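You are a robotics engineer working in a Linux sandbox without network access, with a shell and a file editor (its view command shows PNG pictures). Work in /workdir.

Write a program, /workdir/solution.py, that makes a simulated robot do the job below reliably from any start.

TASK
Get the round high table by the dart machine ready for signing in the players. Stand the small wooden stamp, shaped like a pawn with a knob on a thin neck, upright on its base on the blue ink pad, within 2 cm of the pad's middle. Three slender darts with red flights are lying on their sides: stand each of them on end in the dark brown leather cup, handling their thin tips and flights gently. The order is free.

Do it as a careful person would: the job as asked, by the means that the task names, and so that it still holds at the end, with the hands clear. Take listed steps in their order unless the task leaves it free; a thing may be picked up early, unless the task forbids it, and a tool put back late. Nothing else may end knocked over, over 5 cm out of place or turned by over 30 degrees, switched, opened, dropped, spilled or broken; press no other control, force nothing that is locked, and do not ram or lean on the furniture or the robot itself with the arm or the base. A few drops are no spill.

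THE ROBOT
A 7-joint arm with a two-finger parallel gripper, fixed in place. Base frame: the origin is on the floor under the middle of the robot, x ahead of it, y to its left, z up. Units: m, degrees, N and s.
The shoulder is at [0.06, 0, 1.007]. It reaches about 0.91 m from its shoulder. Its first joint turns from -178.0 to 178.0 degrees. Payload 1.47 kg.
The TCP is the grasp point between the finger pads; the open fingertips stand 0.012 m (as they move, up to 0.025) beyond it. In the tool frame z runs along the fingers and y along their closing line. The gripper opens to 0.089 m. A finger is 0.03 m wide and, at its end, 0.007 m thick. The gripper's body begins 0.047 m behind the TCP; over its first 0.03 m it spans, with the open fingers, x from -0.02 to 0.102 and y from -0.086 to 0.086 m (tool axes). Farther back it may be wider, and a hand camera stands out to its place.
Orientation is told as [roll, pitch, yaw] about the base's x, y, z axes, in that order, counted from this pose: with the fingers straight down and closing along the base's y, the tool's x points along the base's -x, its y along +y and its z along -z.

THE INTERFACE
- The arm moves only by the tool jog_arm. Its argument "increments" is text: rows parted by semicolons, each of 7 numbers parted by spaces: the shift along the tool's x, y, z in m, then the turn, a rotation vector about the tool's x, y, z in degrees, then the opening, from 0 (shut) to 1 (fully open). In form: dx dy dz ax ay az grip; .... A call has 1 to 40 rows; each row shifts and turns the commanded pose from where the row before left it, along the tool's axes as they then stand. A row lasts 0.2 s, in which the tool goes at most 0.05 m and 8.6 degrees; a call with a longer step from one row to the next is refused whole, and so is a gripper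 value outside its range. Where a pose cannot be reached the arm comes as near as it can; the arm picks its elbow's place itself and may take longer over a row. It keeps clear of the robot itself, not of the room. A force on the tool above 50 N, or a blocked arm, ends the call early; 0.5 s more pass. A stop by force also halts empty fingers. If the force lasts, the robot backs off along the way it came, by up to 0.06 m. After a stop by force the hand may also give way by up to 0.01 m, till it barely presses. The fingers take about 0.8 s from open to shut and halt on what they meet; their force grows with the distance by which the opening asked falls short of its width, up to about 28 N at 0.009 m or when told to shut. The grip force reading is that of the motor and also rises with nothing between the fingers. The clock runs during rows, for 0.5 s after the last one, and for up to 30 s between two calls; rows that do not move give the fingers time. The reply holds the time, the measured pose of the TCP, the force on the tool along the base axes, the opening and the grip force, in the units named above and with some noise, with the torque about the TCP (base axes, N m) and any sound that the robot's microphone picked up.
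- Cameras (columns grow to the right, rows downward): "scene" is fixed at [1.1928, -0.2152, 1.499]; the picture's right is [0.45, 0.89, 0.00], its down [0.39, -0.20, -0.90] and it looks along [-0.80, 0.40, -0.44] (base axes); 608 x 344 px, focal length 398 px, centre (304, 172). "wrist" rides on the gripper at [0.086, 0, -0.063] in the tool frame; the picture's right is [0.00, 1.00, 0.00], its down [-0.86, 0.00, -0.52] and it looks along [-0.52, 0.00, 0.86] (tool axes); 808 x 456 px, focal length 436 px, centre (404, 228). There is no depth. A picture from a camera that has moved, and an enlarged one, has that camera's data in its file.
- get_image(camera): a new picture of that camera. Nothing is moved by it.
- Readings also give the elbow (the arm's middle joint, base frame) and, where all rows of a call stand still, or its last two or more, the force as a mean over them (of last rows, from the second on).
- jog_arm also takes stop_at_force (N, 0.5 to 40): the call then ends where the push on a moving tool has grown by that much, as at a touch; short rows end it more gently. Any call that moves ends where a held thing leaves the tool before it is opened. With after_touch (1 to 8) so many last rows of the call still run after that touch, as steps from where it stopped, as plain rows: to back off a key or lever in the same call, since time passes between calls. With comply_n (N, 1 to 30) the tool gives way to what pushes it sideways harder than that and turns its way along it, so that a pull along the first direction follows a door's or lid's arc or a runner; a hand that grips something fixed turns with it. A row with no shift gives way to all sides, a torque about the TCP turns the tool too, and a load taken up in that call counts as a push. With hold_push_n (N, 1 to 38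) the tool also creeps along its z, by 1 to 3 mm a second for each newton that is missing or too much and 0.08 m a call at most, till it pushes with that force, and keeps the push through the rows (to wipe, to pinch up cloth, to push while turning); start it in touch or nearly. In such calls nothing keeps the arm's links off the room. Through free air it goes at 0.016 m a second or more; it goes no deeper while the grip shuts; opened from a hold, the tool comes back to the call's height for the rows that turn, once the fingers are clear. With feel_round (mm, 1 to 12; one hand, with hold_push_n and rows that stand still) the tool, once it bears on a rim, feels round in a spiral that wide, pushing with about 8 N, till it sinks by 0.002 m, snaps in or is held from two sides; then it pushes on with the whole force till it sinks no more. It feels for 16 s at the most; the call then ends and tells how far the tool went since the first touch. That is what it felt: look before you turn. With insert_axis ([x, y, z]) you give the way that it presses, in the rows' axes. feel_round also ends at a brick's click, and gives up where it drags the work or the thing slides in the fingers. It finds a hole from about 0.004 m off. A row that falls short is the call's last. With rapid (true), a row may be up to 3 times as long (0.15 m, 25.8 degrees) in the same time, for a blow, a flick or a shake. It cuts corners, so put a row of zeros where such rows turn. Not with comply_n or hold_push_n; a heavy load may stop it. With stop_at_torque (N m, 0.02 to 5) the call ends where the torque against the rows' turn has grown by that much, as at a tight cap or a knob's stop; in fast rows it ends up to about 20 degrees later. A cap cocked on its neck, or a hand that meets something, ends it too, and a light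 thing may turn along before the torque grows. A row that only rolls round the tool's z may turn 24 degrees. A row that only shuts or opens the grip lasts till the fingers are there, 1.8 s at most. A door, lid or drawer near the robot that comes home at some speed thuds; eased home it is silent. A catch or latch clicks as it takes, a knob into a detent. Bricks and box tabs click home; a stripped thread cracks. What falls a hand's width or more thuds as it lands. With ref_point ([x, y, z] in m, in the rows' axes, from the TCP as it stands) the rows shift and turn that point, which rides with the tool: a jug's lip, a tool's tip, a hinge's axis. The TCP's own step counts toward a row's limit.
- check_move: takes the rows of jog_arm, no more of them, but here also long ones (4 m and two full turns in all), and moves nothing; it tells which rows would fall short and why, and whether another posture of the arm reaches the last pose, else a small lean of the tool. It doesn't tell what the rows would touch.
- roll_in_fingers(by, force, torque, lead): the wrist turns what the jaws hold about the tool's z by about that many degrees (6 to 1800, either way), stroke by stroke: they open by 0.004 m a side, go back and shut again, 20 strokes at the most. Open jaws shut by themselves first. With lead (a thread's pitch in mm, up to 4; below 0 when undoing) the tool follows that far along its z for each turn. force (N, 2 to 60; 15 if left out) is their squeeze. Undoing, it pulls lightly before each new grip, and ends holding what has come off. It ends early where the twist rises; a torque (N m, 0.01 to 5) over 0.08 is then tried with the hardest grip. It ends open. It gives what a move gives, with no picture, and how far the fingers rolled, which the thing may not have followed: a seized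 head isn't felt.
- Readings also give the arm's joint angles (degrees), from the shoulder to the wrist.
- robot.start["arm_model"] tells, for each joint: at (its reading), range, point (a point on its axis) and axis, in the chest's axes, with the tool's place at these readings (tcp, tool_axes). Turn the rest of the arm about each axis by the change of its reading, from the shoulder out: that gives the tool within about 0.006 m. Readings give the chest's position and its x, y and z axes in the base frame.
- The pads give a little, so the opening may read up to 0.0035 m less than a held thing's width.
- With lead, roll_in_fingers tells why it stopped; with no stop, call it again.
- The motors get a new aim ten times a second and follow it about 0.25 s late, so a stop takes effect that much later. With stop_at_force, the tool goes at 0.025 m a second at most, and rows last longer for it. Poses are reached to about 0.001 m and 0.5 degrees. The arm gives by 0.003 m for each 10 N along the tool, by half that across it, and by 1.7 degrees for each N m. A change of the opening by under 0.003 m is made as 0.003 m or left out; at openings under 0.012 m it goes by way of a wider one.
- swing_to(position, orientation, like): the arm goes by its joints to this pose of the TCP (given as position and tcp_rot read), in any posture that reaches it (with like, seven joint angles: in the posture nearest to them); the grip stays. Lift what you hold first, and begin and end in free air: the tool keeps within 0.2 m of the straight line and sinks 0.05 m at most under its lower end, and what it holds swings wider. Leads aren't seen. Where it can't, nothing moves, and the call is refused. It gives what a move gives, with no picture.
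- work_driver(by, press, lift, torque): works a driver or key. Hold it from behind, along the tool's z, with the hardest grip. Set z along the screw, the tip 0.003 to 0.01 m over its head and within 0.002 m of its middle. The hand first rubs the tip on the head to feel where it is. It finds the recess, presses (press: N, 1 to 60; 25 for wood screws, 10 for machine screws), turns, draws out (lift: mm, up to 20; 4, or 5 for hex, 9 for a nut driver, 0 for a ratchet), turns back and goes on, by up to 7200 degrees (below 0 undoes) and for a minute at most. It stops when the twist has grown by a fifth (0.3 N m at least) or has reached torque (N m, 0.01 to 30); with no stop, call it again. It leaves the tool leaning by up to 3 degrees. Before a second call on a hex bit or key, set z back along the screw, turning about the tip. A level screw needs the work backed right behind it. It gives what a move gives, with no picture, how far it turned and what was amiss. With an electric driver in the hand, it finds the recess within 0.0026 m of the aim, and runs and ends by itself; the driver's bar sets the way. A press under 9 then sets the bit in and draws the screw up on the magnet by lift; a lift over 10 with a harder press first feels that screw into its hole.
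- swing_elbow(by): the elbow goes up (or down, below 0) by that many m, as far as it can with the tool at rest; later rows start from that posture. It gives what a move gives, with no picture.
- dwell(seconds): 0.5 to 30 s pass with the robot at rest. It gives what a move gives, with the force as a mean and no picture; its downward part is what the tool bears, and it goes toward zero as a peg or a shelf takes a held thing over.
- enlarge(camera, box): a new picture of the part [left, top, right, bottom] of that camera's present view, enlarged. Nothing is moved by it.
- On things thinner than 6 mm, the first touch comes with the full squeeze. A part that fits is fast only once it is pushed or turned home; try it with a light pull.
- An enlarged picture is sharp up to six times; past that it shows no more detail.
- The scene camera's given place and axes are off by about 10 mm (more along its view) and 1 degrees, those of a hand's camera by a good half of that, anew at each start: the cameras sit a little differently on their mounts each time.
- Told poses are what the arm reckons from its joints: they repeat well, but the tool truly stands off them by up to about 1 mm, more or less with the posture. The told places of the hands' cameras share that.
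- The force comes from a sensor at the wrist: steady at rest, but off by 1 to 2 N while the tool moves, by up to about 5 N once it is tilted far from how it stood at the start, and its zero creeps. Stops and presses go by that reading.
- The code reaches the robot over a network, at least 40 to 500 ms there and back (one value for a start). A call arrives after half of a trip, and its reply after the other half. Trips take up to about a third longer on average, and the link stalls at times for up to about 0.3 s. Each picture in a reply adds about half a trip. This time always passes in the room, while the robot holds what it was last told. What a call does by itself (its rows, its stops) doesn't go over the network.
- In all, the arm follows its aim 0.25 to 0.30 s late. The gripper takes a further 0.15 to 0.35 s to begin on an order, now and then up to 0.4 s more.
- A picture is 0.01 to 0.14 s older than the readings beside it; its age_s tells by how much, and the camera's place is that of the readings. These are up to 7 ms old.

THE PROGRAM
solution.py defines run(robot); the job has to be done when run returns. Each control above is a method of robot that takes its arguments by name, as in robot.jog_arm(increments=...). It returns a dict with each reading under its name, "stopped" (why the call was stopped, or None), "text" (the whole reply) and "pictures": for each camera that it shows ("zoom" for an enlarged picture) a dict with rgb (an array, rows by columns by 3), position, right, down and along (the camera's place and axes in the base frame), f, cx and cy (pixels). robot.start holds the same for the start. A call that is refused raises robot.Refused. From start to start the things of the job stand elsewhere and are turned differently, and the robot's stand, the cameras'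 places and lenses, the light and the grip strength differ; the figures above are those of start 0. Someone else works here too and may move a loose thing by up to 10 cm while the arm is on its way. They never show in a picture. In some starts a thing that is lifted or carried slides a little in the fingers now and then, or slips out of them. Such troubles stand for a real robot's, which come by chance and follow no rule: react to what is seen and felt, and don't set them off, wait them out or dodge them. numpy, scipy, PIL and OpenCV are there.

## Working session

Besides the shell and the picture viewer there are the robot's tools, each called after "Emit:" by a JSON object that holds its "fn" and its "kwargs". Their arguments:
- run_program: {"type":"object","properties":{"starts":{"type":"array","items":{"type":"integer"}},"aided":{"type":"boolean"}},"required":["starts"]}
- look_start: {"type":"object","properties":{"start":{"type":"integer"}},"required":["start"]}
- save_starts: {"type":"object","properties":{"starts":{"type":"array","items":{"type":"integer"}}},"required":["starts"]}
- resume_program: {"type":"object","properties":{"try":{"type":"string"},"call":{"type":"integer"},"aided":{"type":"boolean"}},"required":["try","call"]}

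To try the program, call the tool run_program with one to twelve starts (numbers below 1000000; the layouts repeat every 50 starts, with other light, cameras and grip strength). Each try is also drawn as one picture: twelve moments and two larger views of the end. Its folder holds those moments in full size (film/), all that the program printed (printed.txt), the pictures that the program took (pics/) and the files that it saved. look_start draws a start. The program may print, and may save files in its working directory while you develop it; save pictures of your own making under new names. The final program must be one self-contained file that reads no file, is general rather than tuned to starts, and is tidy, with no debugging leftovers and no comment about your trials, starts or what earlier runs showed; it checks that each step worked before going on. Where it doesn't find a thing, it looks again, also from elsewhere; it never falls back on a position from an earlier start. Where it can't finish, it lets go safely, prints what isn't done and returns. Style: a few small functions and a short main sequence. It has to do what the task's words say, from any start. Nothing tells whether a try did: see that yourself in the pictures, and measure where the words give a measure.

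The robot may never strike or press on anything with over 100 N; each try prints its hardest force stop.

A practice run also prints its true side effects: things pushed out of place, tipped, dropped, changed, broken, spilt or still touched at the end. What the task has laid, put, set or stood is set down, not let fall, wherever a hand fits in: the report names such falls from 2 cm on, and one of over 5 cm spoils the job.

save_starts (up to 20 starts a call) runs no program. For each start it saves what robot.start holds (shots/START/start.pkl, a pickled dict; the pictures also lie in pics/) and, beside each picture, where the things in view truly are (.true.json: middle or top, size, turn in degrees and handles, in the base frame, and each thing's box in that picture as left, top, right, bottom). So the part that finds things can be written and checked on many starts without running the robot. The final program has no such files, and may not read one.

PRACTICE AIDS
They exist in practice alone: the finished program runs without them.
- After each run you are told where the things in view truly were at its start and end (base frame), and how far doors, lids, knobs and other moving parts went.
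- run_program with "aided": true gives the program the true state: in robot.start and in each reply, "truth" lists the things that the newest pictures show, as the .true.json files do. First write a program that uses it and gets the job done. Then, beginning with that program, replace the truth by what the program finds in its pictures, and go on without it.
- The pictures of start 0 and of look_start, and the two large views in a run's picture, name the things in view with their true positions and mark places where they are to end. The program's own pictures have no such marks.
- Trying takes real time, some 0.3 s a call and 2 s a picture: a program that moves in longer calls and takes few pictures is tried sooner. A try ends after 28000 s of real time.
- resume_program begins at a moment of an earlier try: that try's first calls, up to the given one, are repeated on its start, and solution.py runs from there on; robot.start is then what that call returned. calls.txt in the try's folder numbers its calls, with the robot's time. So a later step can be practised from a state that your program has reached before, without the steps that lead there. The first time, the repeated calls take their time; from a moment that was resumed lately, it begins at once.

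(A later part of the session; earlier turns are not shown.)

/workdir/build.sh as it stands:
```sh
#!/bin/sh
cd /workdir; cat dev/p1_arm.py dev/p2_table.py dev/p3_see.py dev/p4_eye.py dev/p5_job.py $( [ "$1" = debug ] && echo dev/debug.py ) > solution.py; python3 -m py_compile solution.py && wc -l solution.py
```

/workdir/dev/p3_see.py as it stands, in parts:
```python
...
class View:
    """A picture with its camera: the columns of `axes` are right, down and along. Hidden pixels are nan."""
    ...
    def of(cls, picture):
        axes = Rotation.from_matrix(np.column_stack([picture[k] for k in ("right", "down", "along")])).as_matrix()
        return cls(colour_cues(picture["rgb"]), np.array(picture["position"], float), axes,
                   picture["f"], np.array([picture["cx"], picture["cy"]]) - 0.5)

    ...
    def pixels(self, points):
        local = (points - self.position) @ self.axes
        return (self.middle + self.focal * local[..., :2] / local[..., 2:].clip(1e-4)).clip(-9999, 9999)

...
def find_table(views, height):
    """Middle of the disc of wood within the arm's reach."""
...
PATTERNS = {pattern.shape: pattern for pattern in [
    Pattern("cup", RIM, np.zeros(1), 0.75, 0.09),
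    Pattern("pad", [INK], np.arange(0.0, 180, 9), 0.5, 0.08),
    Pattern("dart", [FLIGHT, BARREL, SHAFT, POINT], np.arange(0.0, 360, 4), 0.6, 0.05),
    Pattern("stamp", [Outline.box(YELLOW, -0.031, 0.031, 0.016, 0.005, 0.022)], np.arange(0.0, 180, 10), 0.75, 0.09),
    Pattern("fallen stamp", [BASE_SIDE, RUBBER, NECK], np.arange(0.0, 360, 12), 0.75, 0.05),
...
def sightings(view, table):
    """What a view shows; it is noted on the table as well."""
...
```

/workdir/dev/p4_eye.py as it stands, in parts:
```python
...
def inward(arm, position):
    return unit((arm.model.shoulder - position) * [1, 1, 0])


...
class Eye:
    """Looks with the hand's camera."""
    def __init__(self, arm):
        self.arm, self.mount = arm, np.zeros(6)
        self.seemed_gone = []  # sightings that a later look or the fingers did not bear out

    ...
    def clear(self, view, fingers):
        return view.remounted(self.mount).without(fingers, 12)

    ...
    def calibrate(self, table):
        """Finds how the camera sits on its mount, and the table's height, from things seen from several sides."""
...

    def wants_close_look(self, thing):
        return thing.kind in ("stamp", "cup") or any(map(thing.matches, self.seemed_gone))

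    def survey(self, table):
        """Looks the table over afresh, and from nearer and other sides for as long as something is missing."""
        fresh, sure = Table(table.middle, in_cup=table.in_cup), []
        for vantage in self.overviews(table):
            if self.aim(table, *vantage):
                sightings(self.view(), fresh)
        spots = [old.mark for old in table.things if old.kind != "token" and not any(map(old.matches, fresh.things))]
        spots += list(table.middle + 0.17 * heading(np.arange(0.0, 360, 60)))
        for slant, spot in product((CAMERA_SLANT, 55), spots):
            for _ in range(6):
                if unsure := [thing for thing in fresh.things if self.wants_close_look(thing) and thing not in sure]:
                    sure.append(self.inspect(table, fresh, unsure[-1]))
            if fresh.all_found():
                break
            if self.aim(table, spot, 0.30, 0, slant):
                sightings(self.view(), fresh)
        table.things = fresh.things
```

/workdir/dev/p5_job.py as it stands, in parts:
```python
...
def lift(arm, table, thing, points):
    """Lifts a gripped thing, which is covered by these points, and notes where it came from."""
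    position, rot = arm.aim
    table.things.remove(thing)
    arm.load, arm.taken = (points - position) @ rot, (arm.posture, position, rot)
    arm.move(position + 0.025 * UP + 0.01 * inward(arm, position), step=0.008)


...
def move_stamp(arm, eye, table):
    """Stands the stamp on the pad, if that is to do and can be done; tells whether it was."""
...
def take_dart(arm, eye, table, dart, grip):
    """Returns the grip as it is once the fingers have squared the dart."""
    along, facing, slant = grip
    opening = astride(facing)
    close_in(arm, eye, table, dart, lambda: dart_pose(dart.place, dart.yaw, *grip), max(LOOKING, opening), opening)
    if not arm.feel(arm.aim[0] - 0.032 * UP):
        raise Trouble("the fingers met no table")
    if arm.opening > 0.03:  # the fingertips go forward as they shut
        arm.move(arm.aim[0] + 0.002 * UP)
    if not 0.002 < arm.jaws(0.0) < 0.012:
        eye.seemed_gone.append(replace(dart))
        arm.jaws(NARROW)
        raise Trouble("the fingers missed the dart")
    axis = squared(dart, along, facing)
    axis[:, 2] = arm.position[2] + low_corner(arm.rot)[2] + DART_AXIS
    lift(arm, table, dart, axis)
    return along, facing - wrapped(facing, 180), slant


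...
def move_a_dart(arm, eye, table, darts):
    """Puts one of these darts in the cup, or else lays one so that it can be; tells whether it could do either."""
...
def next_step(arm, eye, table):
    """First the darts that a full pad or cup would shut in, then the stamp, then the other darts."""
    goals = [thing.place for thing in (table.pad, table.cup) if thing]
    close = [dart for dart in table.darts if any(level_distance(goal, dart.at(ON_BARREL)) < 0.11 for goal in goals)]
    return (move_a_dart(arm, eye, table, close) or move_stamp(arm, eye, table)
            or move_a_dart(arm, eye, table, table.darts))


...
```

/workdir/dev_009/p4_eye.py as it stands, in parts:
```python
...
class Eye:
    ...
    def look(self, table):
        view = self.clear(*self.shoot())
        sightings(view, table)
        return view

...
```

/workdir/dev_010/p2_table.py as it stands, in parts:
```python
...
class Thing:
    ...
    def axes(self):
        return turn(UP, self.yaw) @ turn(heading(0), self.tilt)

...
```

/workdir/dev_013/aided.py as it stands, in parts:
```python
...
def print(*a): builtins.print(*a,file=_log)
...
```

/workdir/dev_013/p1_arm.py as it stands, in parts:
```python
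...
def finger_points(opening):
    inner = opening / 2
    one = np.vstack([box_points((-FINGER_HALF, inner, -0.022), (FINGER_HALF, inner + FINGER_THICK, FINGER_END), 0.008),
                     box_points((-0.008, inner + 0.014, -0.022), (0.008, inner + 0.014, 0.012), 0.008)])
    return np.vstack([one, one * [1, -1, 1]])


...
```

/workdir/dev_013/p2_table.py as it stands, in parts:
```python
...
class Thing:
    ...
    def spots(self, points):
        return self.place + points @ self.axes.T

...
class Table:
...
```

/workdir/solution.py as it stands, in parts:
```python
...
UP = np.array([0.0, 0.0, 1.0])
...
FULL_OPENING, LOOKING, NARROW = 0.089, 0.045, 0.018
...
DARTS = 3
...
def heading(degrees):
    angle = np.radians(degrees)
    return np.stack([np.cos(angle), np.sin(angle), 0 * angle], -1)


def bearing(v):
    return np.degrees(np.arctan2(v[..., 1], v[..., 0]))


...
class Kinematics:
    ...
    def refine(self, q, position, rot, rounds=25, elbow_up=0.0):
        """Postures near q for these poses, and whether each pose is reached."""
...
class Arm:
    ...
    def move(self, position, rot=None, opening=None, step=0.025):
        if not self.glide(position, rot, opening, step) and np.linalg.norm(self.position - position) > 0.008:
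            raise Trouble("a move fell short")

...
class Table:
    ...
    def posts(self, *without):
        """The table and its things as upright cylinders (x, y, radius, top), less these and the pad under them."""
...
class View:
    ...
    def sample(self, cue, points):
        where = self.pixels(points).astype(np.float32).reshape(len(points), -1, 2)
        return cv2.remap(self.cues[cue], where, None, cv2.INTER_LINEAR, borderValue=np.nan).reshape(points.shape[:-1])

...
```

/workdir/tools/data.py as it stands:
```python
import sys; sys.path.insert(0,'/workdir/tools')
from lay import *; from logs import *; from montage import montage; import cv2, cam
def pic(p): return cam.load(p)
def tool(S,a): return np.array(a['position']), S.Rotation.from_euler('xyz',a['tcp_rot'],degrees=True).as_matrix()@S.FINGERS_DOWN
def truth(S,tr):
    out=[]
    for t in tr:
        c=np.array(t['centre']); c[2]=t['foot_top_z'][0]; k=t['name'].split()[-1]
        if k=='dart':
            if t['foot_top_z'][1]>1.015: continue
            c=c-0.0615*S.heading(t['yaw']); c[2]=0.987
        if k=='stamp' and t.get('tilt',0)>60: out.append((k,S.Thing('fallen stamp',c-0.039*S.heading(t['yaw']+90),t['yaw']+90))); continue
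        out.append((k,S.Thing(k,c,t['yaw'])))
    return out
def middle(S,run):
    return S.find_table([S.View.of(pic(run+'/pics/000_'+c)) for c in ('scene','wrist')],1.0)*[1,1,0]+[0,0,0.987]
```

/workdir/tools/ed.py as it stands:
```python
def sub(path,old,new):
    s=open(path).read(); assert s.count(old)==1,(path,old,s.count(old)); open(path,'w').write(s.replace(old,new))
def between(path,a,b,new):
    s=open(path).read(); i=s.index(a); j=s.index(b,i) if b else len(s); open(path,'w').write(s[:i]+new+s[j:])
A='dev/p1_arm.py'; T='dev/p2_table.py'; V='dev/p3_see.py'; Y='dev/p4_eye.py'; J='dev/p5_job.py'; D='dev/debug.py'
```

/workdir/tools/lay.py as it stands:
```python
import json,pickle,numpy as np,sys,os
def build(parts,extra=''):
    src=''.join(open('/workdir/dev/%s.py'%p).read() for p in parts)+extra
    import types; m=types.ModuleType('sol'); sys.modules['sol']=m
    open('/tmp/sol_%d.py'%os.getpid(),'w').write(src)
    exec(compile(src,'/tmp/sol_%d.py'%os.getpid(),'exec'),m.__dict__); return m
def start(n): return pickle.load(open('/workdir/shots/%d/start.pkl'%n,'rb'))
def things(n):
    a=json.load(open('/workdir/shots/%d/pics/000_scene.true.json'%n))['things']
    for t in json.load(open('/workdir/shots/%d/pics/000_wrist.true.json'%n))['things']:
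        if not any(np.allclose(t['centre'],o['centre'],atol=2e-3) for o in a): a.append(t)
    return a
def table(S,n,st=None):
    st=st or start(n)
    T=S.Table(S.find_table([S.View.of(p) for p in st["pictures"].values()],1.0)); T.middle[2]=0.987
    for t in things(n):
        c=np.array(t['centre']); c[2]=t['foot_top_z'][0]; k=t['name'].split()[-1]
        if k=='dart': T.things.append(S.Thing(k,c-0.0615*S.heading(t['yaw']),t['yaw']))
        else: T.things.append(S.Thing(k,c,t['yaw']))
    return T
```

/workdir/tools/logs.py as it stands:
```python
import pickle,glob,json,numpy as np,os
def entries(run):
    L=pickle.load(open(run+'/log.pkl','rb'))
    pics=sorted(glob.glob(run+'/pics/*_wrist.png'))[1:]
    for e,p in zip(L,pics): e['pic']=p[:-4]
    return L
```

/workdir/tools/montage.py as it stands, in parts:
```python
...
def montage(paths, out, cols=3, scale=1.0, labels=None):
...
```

View /workdir/view/m.png

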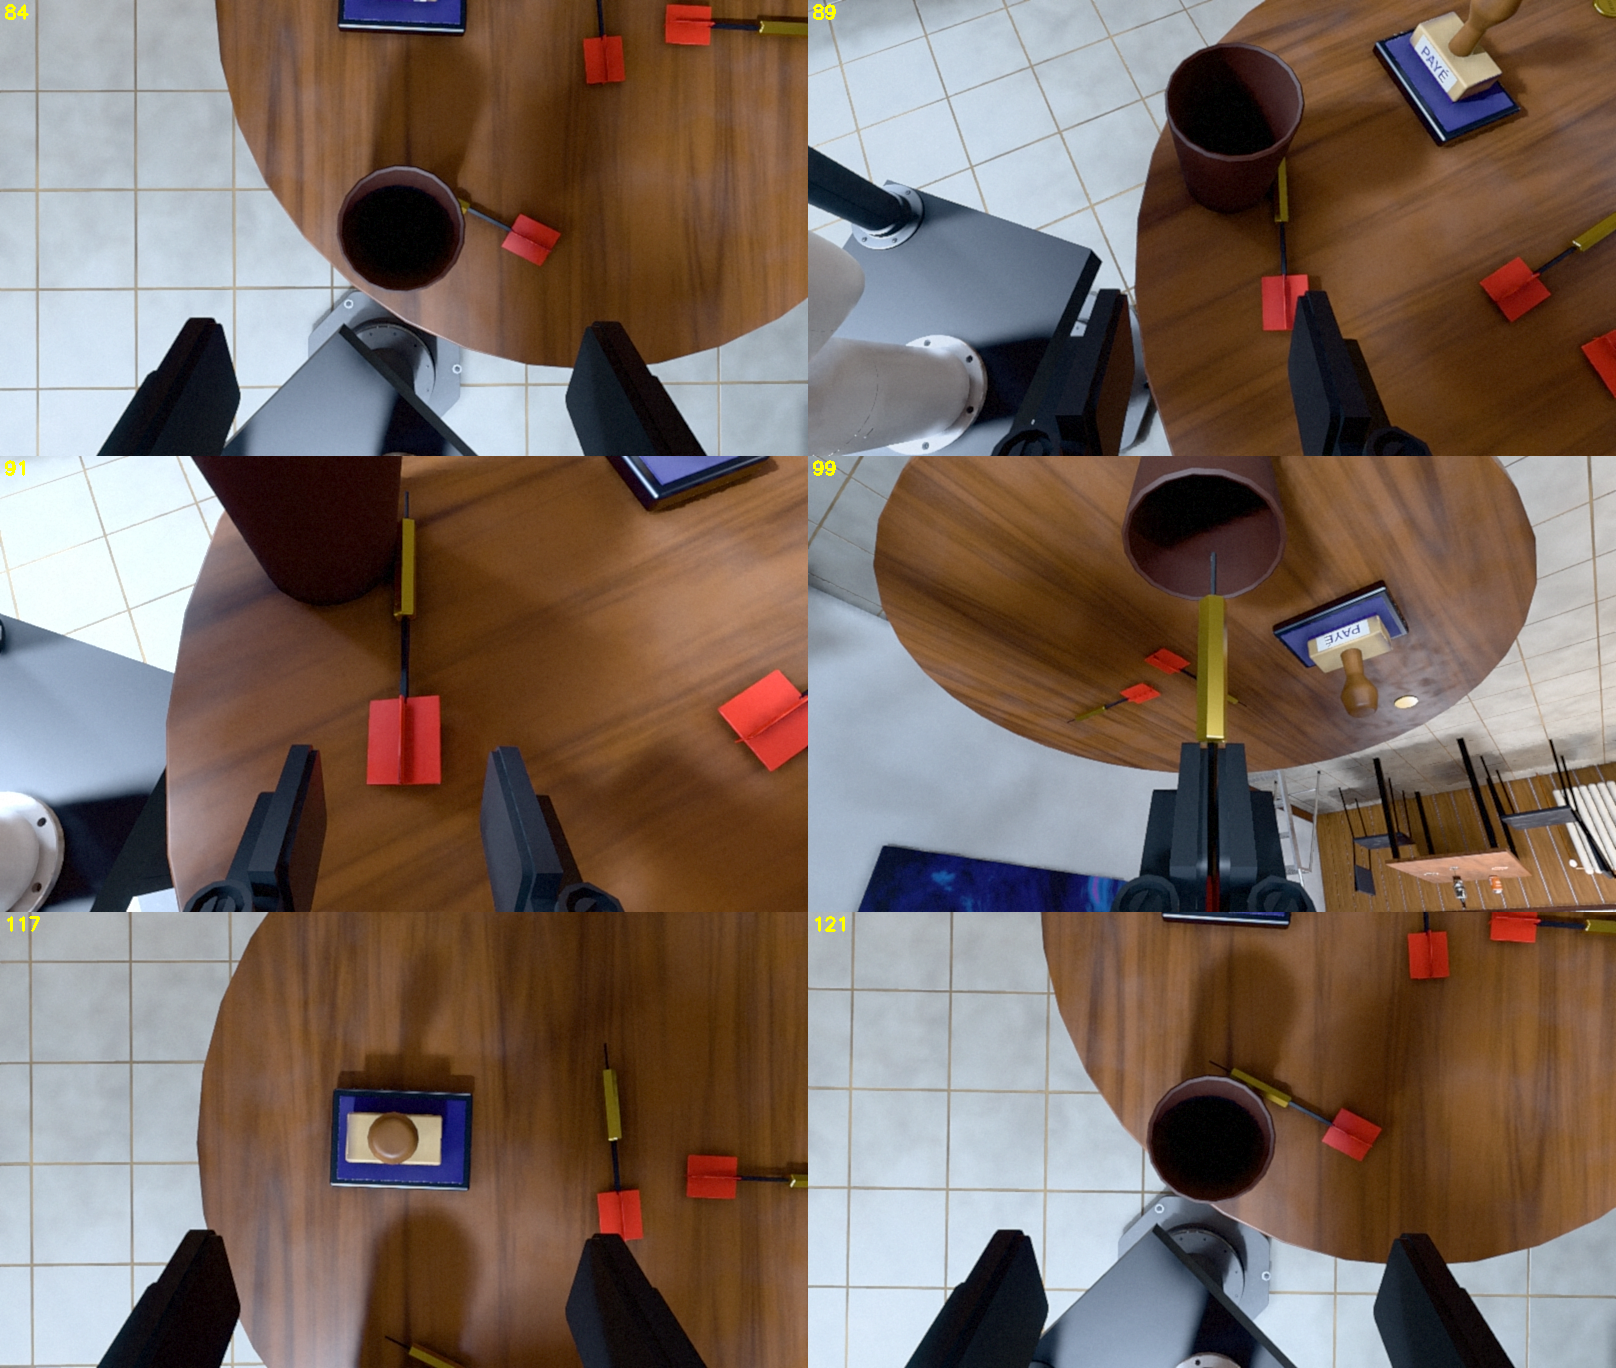

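```bash
cd /workdir && cat > tools/replay.py <<'E'
from data import *
import glob,types,warnings; warnings.simplefilter('ignore')
S=build(['p1_arm','p2_table','p3_see','p4_eye','p5_job'])
def shot(path):
    p=pic(path[:-4]); v=S.View.of(p)
    mountrot=np.column_stack([[0,1,0],[-np.cos(np.radians(31.1)),0,-np.sin(np.radians(31.1))],[-np.sin(np.radians(31.1)),0,np.cos(np.radians(31.1))]])
    rot=v.axes@mountrot.T; pos=v.position-rot@S.CAMERA_AT
    return v,[pos+np.vstack([f,f-0.02*S.UP])@rot.T for f in np.split(S.finger_points(0.089),2)]
def setup(run):
    calls=[l.split() for l in open(run+'/calls.txt')]
    imgs=[int(c[0]) for c in calls if c[-1]=='get_image']; pics=sorted(glob.glob(run+'/pics/*_wrist.png'))[1:]
    eye=S.Eye(None); it=iter(pics); eye.shoot=lambda:shot(next(it)); eye.aim=lambda *a:True; eye.overviews=lambda t:[(),()]
    T=S.Table(S.find_table([S.View.of(pic(run+'/pics/000_'+c)) for c in ('scene','wrist')],1.0)); eye.calibrate(T)
    return eye,T,dict(zip(imgs,pics))
if __name__=='__main__':
    eye,T,P=setup(sys.argv[1]); print(eye.mount,T.middle); ims=[]; F=S.Table(T.middle)
    for w in map(int,sys.argv[2:]):
        v=eye.clear(*shot(P[w])); im=(255*(cv2.imread(P[w])/255.)**0.8).astype(np.uint8)
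        for t in S.sightings(v,F):
            print(w,t.shape,t.place.round(3),round(t.yaw),round(t.doubt,2))
            for o in S.PATTERNS[t.shape].outlines:
                for q in v.pixels(t.spots(o.far)): cv2.circle(im,tuple(np.round(q).astype(int)),1,(0,255,0),-1)
        ims.append(im)
    montage(ims,'view/m.png',2 if len(ims)<7 else 3,1.0 if len(ims)<7 else 0.7,sys.argv[2:])
E
python3 tools/replay.py runs/014_start49 179 181 184 186
```

```text
[-0.00303989  0.00063565  0.00458454  0.001174   -0.01155734  0.00782584] [0.6        0.168      0.98553723]
179 cup [0.43  0.259 0.986] -2 0.55
179 dart [0.514 0.405 0.986] 223 0.58
179 token [0.603 0.421 0.986] 1 0.82
181 token [0.604 0.422 0.986] -8 0.64
184 cup [0.429 0.259 0.986] -4 0.25
184 pad [0.507 0.368 0.986] 45 0.51
184 stamp [0.508 0.368 0.999] 46 0.44
186 pad [0.507 0.368 0.986] 45 0.27
186 stamp [0.508 0.369 0.999] 45 0.25
186 token [0.603 0.42  0.986] -7 0.35
```

View /workdir/view/m.png

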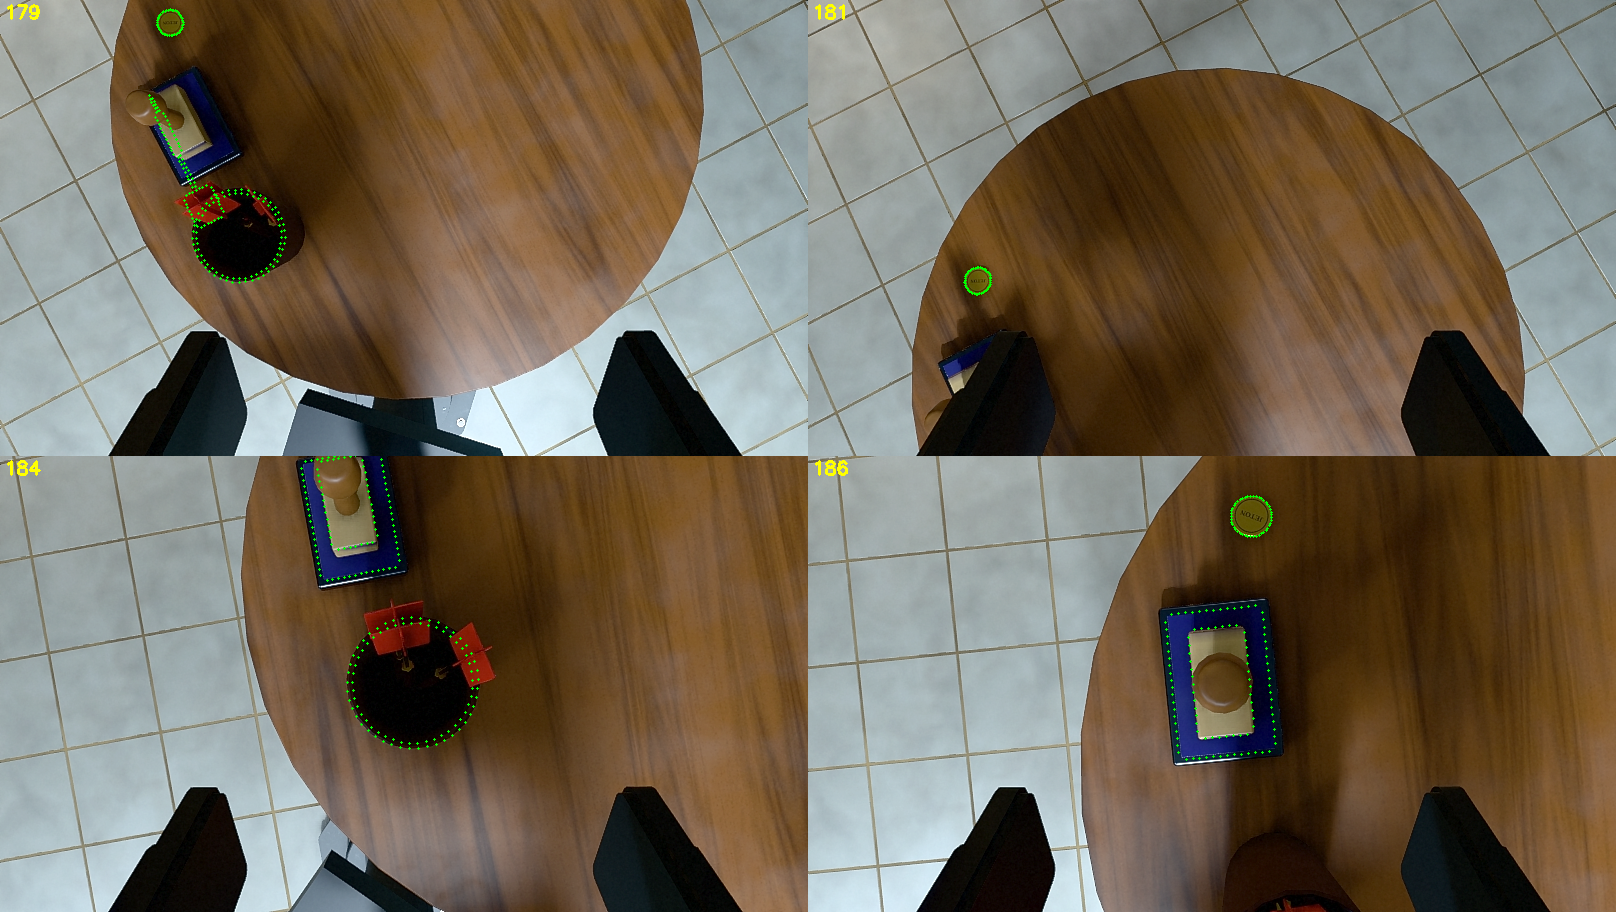

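```bash
cd /workdir && cp solution.py solution_014.py && cp -r dev dev_014 && sed -i 's/seemed_gone/doubted/g' dev/p4_eye.py dev/p5_job.py && python3 - <<'E'
import sys; sys.path.insert(0,'tools')
from ed import *
sub(Y,'''# sightings that a later look or the fingers did not bear out''','''# sightings that could not be followed up, or that the fingers did not bear out''')
sub(Y,'''    def wants_close_look(self, thing):
        return thing.kind in ("stamp", "cup") or any(map(thing.matches, self.doubted))
''','''    def unsure(self, table):
        """The sightings that want a close look. From afar, flights in the cup can pass for a lying dart's."""
        kinds = ["stamp", "cup"] + ["dart"] * (len(table.darts) + table.in_cup > DARTS)
        return [thing for thing in table.things if thing.kind in kinds or any(map(thing.matches, self.doubted))]
''')
sub(Y,'''if unsure := [thing for thing in fresh.things if self.wants_close_look(thing) and thing not in sure]:''','''if unsure := [thing for thing in self.unsure(fresh) if thing not in sure]:''')
sub(J,'''    return (move_a_dart(arm, eye, table, close) or move_stamp(arm, eye, table)
            or move_a_dart(arm, eye, table, table.darts))
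''','''    if move_a_dart(arm, eye, table, close) or move_stamp(arm, eye, table) or move_a_dart(arm, eye, table, table.darts):
        return True
    eye.doubted += map(replace, table.darts)
    return False
''')
sub(J,'''    """Lifts a gripped thing, which is covered by these points, and notes where it came from."""
''','''    """Lifts a gripped thing, given by these points, away from what is next to it, and notes where it came from."""
''')
sub(J,'''    arm.move(position + 0.025 * UP + 0.01 * inward(arm, position), step=0.008)
''','''    ways = heading(bearing(inward(arm, position)) + np.array([0, 45, -45, 90, -90, 135, -135, 180]))
    spots = position + 0.025 * UP + 0.012 * ways
    q, reached = arm.model.refine(np.tile(arm.posture, (len(spots), 1)), spots, rot)
    room = arm.model.room(q, NARROW, table.posts(), arm.load).clip(None, 0.02).round(3)
    arm.move(spots[np.where(reached, room, -1).argmax()], step=0.008)
''')
E
./build.sh debug; awk 'length>120' dev/p[1-5]_*.py; sed -n '/^def lift/,/^def put_back/p' dev/p5_job.py
```

```text
1195 solution.py
def lift(arm, table, thing, points):
    """Lifts a gripped thing, given by these points, away from what is next to it, and notes where it came from."""
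    position, rot = arm.aim
    table.things.remove(thing)
    arm.load, arm.taken = (points - position) @ rot, (arm.posture, position, rot)
    ways = heading(bearing(inward(arm, position)) + np.array([0, 45, -45, 90, -90, 135, -135, 180]))
    spots = position + 0.025 * UP + 0.012 * ways
    q, reached = arm.model.refine(np.tile(arm.posture, (len(spots), 1)), spots, rot)
    room = arm.model.room(q, NARROW, table.posts(), arm.load).clip(None, 0.02).round(3)
    arm.move(spots[np.where(reached, room, -1).argmax()], step=0.008)


def put_back(arm, table):
```

```bash
cd /workdir && python3 - <<'E'
import sys; sys.path.insert(0,'tools')
from ed import *
sub(J,'arm.model.room(q, NARROW, table.posts(), arm.load)','arm.model.room(q, arm.reading["opening"], table.posts(), arm.load)')
E
./build.sh debug
```

```text
1195 solution.py
```

Emit:
{"fn": "resume_program", "kwargs": {"try": "014_start48", "call": 84, "aided": true}}

```text
start 48: the program ran to its end; ended at 433 s after 158 calls; force stops 0; side effects: none; picture: runs/015_start48/film.png
truly, at the start (base frame, m): rubber stamp middle [0.563, 0.446, 1.026], turned -135.0 degrees; ink pad middle [0.456, 0.385, 0.994], turned -47.0 degrees; soft-tip dart middle [0.444, 0.191, 0.992], turned -80.0 degrees; dice cup middle [0.321, 0.255, 1.032], turned 68.0 degrees; soft-tip dart middle [0.556, 0.268, 0.992], turned -130.0 degrees; soft-tip dart middle [0.624, 0.175, 0.992], turned 132.0 degrees
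truly, at the end (base frame, m): rubber stamp middle [0.453, 0.389, 1.039], turned -47.0 degrees; ink pad middle [0.456, 0.385, 0.994], turned -47.0 degrees; soft-tip dart middle [0.344, 0.258, 1.052], turned -1.0 degrees; dice cup middle [0.321, 0.255, 1.032], turned 68.0 degrees; soft-tip dart middle [0.323, 0.232, 1.052], turned -76.0 degrees; soft-tip dart middle [0.323, 0.242, 1.052], turned -82.0 degrees
Done.
```

Emit:
{"fn": "run_program", "kwargs": {"starts": [49,47,46], "aided": true}}

```text
start 49: the program ran to its end; ended at 268 s after 165 calls; force stops 0; side effects: none; picture: runs/016_start49/film.png
truly, at the start (base frame, m): rubber stamp middle [0.567, 0.31, 1.026], turned -135.0 degrees; ink pad middle [0.508, 0.369, 0.994], turned -135.0 degrees; soft-tip dart middle [0.475, 0.085, 0.992], turned -77.0 degrees; dice cup middle [0.431, 0.26, 1.032], turned 158.0 degrees; soft-tip dart middle [0.539, -0.02, 0.992], turned -141.0 degrees; soft-tip dart middle [0.656, 0.058, 0.992], turned -50.0 degrees
truly, at the end (base frame, m): rubber stamp middle [0.508, 0.368, 1.039], turned -135.0 degrees; ink pad middle [0.508, 0.368, 0.994], turned -135.0 degrees; soft-tip dart middle [0.411, 0.143, 1.052], turned -63.0 degrees; dice cup middle [0.407, 0.166, 1.032], turned 158.0 degrees; soft-tip dart middle [0.43, 0.168, 1.052], turned -2.0 degrees; soft-tip dart middle [0.41, 0.153, 1.052], turned -78.0 degrees; brass token middle [0.603, 0.421, 0.988], turned 109.0 degrees
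Done.

start 47: the program ran to its end; ended at 591 s after 329 calls; force stops 0; side effects: none; picture: runs/016_start47/film.png
truly, at the start (base frame, m): rubber stamp middle [0.364, 0.319, 1.026], turned 0.0 degrees; ink pad middle [0.228, 0.286, 0.994], turned 150.0 degrees; soft-tip dart middle [0.164, 0.449, 0.992], turned -58.0 degrees; dice cup middle [0.534, 0.27, 1.032], turned 76.0 degrees; soft-tip dart middle [0.309, 0.495, 0.992], turned 55.0 degrees; soft-tip dart middle [0.29, 0.617, 0.992], turned -1.0 degrees
truly, at the end (base frame, m): rubber stamp middle [0.227, 0.287, 1.039], turned -31.0 degrees; ink pad middle [0.228, 0.286, 0.994], turned 150.0 degrees; soft-tip dart middle [0.546, 0.258, 1.051], turned -31.0 degrees; dice cup middle [0.53, 0.273, 1.032], turned 78.0 degrees; soft-tip dart middle [0.548, 0.287, 1.051], turned -4.0 degrees; soft-tip dart middle [0.543, 0.281, 1.052], turned 21.0 degrees
Starting the step anew: the held thing left the fingers.
Starting the step anew: the dart is no longer where it was.
Starting the step anew: the held thing left the fingers.
Starting the step anew: the held thing left the fingers.
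Starting the step anew: the dart is no longer where it was.
Done.

start 46: the program ran to its end; ended at 488 s after 235 calls; force stops 0; side effects: none; picture: runs/016_start46/film.png
truly, at the start (base frame, m): rubber stamp middle [0.418, 0.431, 1.026], turned -135.0 degrees; ink pad middle [0.518, 0.391, 0.994], turned -114.0 degrees; soft-tip dart middle [0.59, 0.305, 0.992], turned -132.0 degrees; dice cup middle [0.379, 0.24, 1.032], turned 58.0 degrees; soft-tip dart middle [0.529, 0.167, 0.992], turned -118.0 degrees; soft-tip dart middle [0.587, 0.112, 0.992], turned 61.0 degrees
truly, at the end (base frame, m): rubber stamp middle [0.518, 0.39, 1.039], turned -129.0 degrees; ink pad middle [0.518, 0.391, 0.994], turned -114.0 degrees; soft-tip dart middle [0.396, 0.244, 1.051], turned 12.0 degrees; dice cup middle [0.379, 0.241, 1.032], turned 58.0 degrees; soft-tip dart middle [0.402, 0.232, 1.052], turned -16.0 degrees; soft-tip dart middle [0.389, 0.262, 1.052], turned 59.0 degrees
Starting the step anew: the held thing left the fingers.
Starting the step anew: the held thing left the fingers.
Done.
```

```bash
cd /workdir && python3 - <<'E'
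import sys; sys.path.insert(0,'tools')
from logs import *
for s in ('016_start49','016_start47'):
    L=entries('runs/'+s); last=None
    for i,e in enumerate(L):
        for t in e['reading']['truth'] or []:
            if 'cup' in t['name']:
                c=(t['centre'],t['yaw'])
                if c!=last: print(s,i,e['call'],c); last=c
E
for s in 49 47; do grep -E "^[A-Z]|confirm|left the tool" runs/016_start$s/log.txt | sed -E 's/ q\[[^]]*\]//' | cut -c1-130; echo; done
```

```text
016_start49 0 4 ([0.431, 0.26, 1.032], 158.0)
016_start49 10 29 ([0.407, 0.167, 1.032], 158.0)
016_start49 42 159 ([0.407, 0.166, 1.032], 158.0)
016_start47 0 4 ([0.534, 0.27, 1.032], 76.0)
016_start47 64 242 ([0.53, 0.273, 1.032], 78.0)
CAL [-2.4 -0.3  4.7] [-0.02 -0.72  0.32] [0.592  0.168  0.9858]
SURVEY
TABLE ['pad', 'dart', 'dart', 'dart', 'token', 'stamp', 'cup'] in_cup 0 flights 0 stands False cpu 14
TAKE STAMP [0.567 0.31  0.986] stamp [ 0.22  0.13 -0.97]
    confirm stamp [0.567 0.31  0.986] 45 d0.25 e0.5
    confirm stamp [0.566 0.309 0.986] 45 d0.17 e0.9
SET_STAMP_ON_PAD
    confirm pad [0.507 0.368 0.986] 45 d0.18 e1.5
SURVEY
TABLE ['pad', 'dart', 'dart', 'dart', 'token', 'stamp', 'cup'] in_cup 0 flights 0 stands True cpu 18
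TAKE DART [0.458 0.146 0.986] 285 [7.4e-02 1.8e+02 5.0e+01]
    confirm dart [0.458 0.146 0.986] 285 d0.43 e1.7
    confirm dart [0.461 0.146 0.986] 283 d0.17 e1.1
CUP SIDE [276.] [array([0.021]), array([0.001])]
    confirm cup [0.408 0.167 0.986] 2 d0.24 e0.6
    confirm cup [0.408 0.167 0.986] 2 d0.24 e0.6
LEAVE_CUP
SURVEY
TABLE ['pad', 'dart', 'dart', 'token', 'stamp', 'cup'] in_cup 1 flights 135 stands True cpu 24
TAKE DART [0.587 0.02  0.986] 219 [7.4e-02 1.8e+02 5.0e+01]
    confirm dart [0.587 0.02  0.986] 219 d0.31 e1.3
    confirm dart [0.587 0.02  0.986] 219 d0.17 e1.5
CUP SIDE [0.] [array([0.021]), array([0.001])]
    confirm cup [0.407 0.167 0.986] 4 d0.24 e0.3
    confirm cup [0.407 0.167 0.986] 4 d0.24 e0.3
LEAVE_CUP
SURVEY
TABLE ['pad', 'dart', 'token', 'stamp', 'cup'] in_cup 2 flights 268 stands True cpu 29
TAKE DART [0.615 0.106 0.986] 310 [ 0.03  0.   20.  ]
    confirm dart [0.616 0.105 0.986] 310 d0.59 e0.7
    confirm dart [0.616 0.106 0.986] 310 d0.40 e1.0
LAY_DART_ANEW
SURVEY
TABLE ['pad', 'dart', 'token', 'stamp', 'cup'] in_cup 2 flights 266 stands True cpu 35
TAKE DART [0.662 0.081 0.986] 220 [7.4e-02 1.8e+02 5.0e+01]
    confirm dart [0.661 0.081 0.986] 220 d0.31 e1.3
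    confirm dart [0.661 0.081 0.986] 220 d0.17 e1.7
CUP SIDE [276.] [array([0.021]), array([0.001])]
    confirm cup [0.407 0.167 0.986] 2 d0.24 e0.5
    confirm cup [0.407 0.167 0.986] 2 d0.24 e0.5
LEAVE_CUP
SURVEY
TABLE ['pad', 'token', 'stamp', 'cup'] in_cup 3 flights 304 stands True cpu 41
PRINT Done.

CAL [ 0.9 -0.9 -3.7] [-0.79  0.08 -0.11] [0.36   0.4    0.9847]
SURVEY
TABLE ['pad', 'dart', 'dart', 'dart', 'stamp', 'cup'] in_cup 0 flights 0 stands False cpu 18
TAKE STAMP [0.364 0.32  0.985] stamp [ 0.18  0.18 -0.97]
    confirm stamp [0.364 0.32  0.985] 0 d0.26 e0.5
    confirm stamp [0.364 0.318 0.985] 1 d0.18 e0.6
SET_STAMP_ON_PAD
    confirm pad [0.227 0.286 0.985] 151 d0.18 e0.7
SURVEY
TABLE ['pad', 'dart', 'dart', 'dart', 'stamp', 'token', 'cup'] in_cup 0 flights 0 stands True cpu 22
TAKE DART [0.272 0.443 0.985] 54 [ 0.03  0.   20.  ]
    confirm dart [0.272 0.443 0.985] 54 d0.48 e2.0
    confirm dart [0.273 0.444 0.985] 56 d0.42 e1.5
LAY_DART_ANEW
      61 swi t110.3 [0.2957, 0.4739, 1.0669] F[-0.4, -0.3, -0.1] o0.0 the held thing left the tool; the commanded pose is now the 
PRINT Starting the step anew: the held thing left the fingers.
SURVEY
TABLE ['pad', 'dart', 'dart', 'dart', 'stamp', 'token', 'cup'] in_cup 0 flights 0 stands True cpu 27
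TAKE DART [0.296 0.438 0.985] 98 [ 0.03  0.   20.  ]
    confirm dart [0.296 0.438 0.985] 98 d0.66 e1.2
    confirm dart [0.299 0.437 0.985] 98 d0.34 e1.3
LAY_DART_ANEW
SURVEY
TABLE ['pad', 'dart', 'dart', 'dart', 'stamp', 'token', 'cup'] in_cup 0 flights 0 stands True cpu 34
TAKE DART [0.337 0.52  0.985] 218 [7.4e-02 1.8e+02 5.0e+01]
PRINT Starting the step anew: the dart is no longer where it was.
SURVEY
TABLE ['pad', 'dart', 'dart', 'stamp', 'token', 'dart', 'cup'] in_cup 0 flights 0 stands True cpu 39
TAKE DART [0.337 0.522 0.985] 220 [7.4e-02 1.8e+02 5.0e+01]
    confirm dart [0.337 0.522 0.985] 220 d0.25 e1.6
    confirm dart [0.339 0.523 0.985] 220 d0.18 e0.8
CUP SIDE [48.] [array([0.021]), array([0.001])]
      127 swi t229.1 [0.3539, 0.4084, 1.0924] F[2.2, -1.2, 2.3] o0.0 the held thing left the tool; the commanded pose is now the  
PRINT Starting the step anew: the held thing left the fingers.
SURVEY
TABLE ['pad', 'dart', 'dart', 'dart', 'stamp', 'token', 'cup'] in_cup 0 flights 0 stands True cpu 46
TAKE DART [0.363 0.482 0.985] 206 [7.4e-02 1.8e+02 5.0e+01]
    confirm dart [0.363 0.483 0.985] 208 d0.31 e2.2
    confirm dart [0.362 0.483 0.985] 208 d0.18 e1.5
      149 jog t266.8 [0.2839, 0.4338, 1.0398] F[-0.1, 0.3, 0.2] o0.0 stopped in row 4: the held thing left the tool; the commande 
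PRINT Starting the step anew: the held thing left the fingers.
SURVEY
TABLE ['pad', 'dart', 'dart', 'dart', 'stamp', 'token', 'cup'] in_cup 0 flights 0 stands True cpu 52
TAKE DART [0.356 0.475 0.985] 204 [7.4e-02 1.8e+02 5.0e+01]
    confirm dart [0.359 0.477 0.985] 205 d0.32 e1.3
    confirm dart [0.359 0.477 0.985] 205 d0.18 e1.6
CUP SIDE [42.] [array([0.021]), array([0.001])]
    confirm cup [0.533 0.27  0.985] 1 d0.25 e0.9
    confirm cup [0.533 0.27  0.985] 1 d0.25 e0.9
LEAVE_CUP
SURVEY
TABLE ['pad', 'dart', 'dart', 'stamp', 'token', 'cup'] in_cup 1 flights 132 stands True cpu 57
TAKE DART [0.13  0.5   0.985] 302 [3.0e-02 1.8e+02 2.0e+01]
    confirm dart [0.13  0.5   0.985] 302 d0.38 e2.2
    confirm dart [0.13  0.5   0.985] 302 d0.38 e2.2
LAY_DART_ANEW
SURVEY
TABLE ['pad', 'dart', 'dart', 'stamp', 'token', 'cup'] in_cup 1 flights 128 stands True cpu 62
TAKE DART [0.17  0.504 0.985] 243 [7.4e-02 1.8e+02 4.5e+01]
    confirm dart [0.173 0.504 0.985] 241 d0.30 e0.3
    confirm dart [0.175 0.505 0.985] 240 d0.17 e2.0
CUP SIDE [318.] [array([0.021]), array([0.001])]
    confirm cup [0.533 0.271 0.985] 8 d0.25 e1.0
    confirm cup [0.533 0.271 0.985] 8 d0.25 e1.0
LEAVE_CUP
SURVEY
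TABLE ['pad', 'dart', 'stamp', 'token', 'cup'] in_cup 2 flights 260 stands True cpu 68
TAKE DART [0.225 0.616 0.985] 0 [ 0.03  0.   20.  ]
    confirm dart [0.227 0.619 0.985] -1 d0.29 e2.3
    confirm dart [0.227 0.619 0.985] -1 d0.29 e2.3
LAY_DART_ANEW
SURVEY
TABLE ['pad', 'dart', 'stamp', 'token', 'cup'] in_cup 2 flights 263 stands True cpu 75
TAKE DART [0.305 0.551 0.985] 219 [7.4e-02 1.8e+02 5.0e+01]
PRINT Starting the step anew: the dart is no longer where it was.
SURVEY
TABLE ['pad', 'stamp', 'token', 'dart', 'cup'] in_cup 2 flights 261 stands True cpu 82
TAKE DART [0.306 0.552 0.985] 219 [7.4e-02 1.8e+02 5.0e+01]
    confirm dart [0.306 0.552 0.985] 219 d0.25 e0.7
    confirm dart [0.307 0.552 0.985] 219 d0.18 e1.3
CUP SIDE [42.] [array([0.0193]), array([0.001])]
    confirm cup [0.529 0.274 0.985] -2 d0.25 e1.3
    confirm cup [0.529 0.274 0.985] -2 d0.25 e1.3
LEAVE_CUP
SURVEY
TABLE ['pad', 'stamp', 'token', 'cup'] in_cup 3 flights 295 stands True cpu 89
PRINT Done.
```

```bash
cd /workdir && ./build.sh && cp -r dev dev_016 && md5sum solution.py && grep -nE "truth|open\(|pickle|print\(" solution.py; python3 -c "
import random; random.seed(20251225); print(random.sample(range(100,1000000),24))"
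```

```text
1124 solution.py
c394ea3a46bb2498edc04b008d5354da  solution.py
1122:            print(f"Starting the step anew: {trouble}.")
1124:    print("Not done: " + "; ".join(left_to_do(table)) if left_to_do(table) else "Done.")
[942962, 78959, 852562, 8013, 645044, 19234, 521795, 450393, 697154, 806483, 547185, 554679, 780185, 293115, 479239, 150862, 668048, 923227, 108635, 889721, 192956, 384365, 880576, 537298]
```

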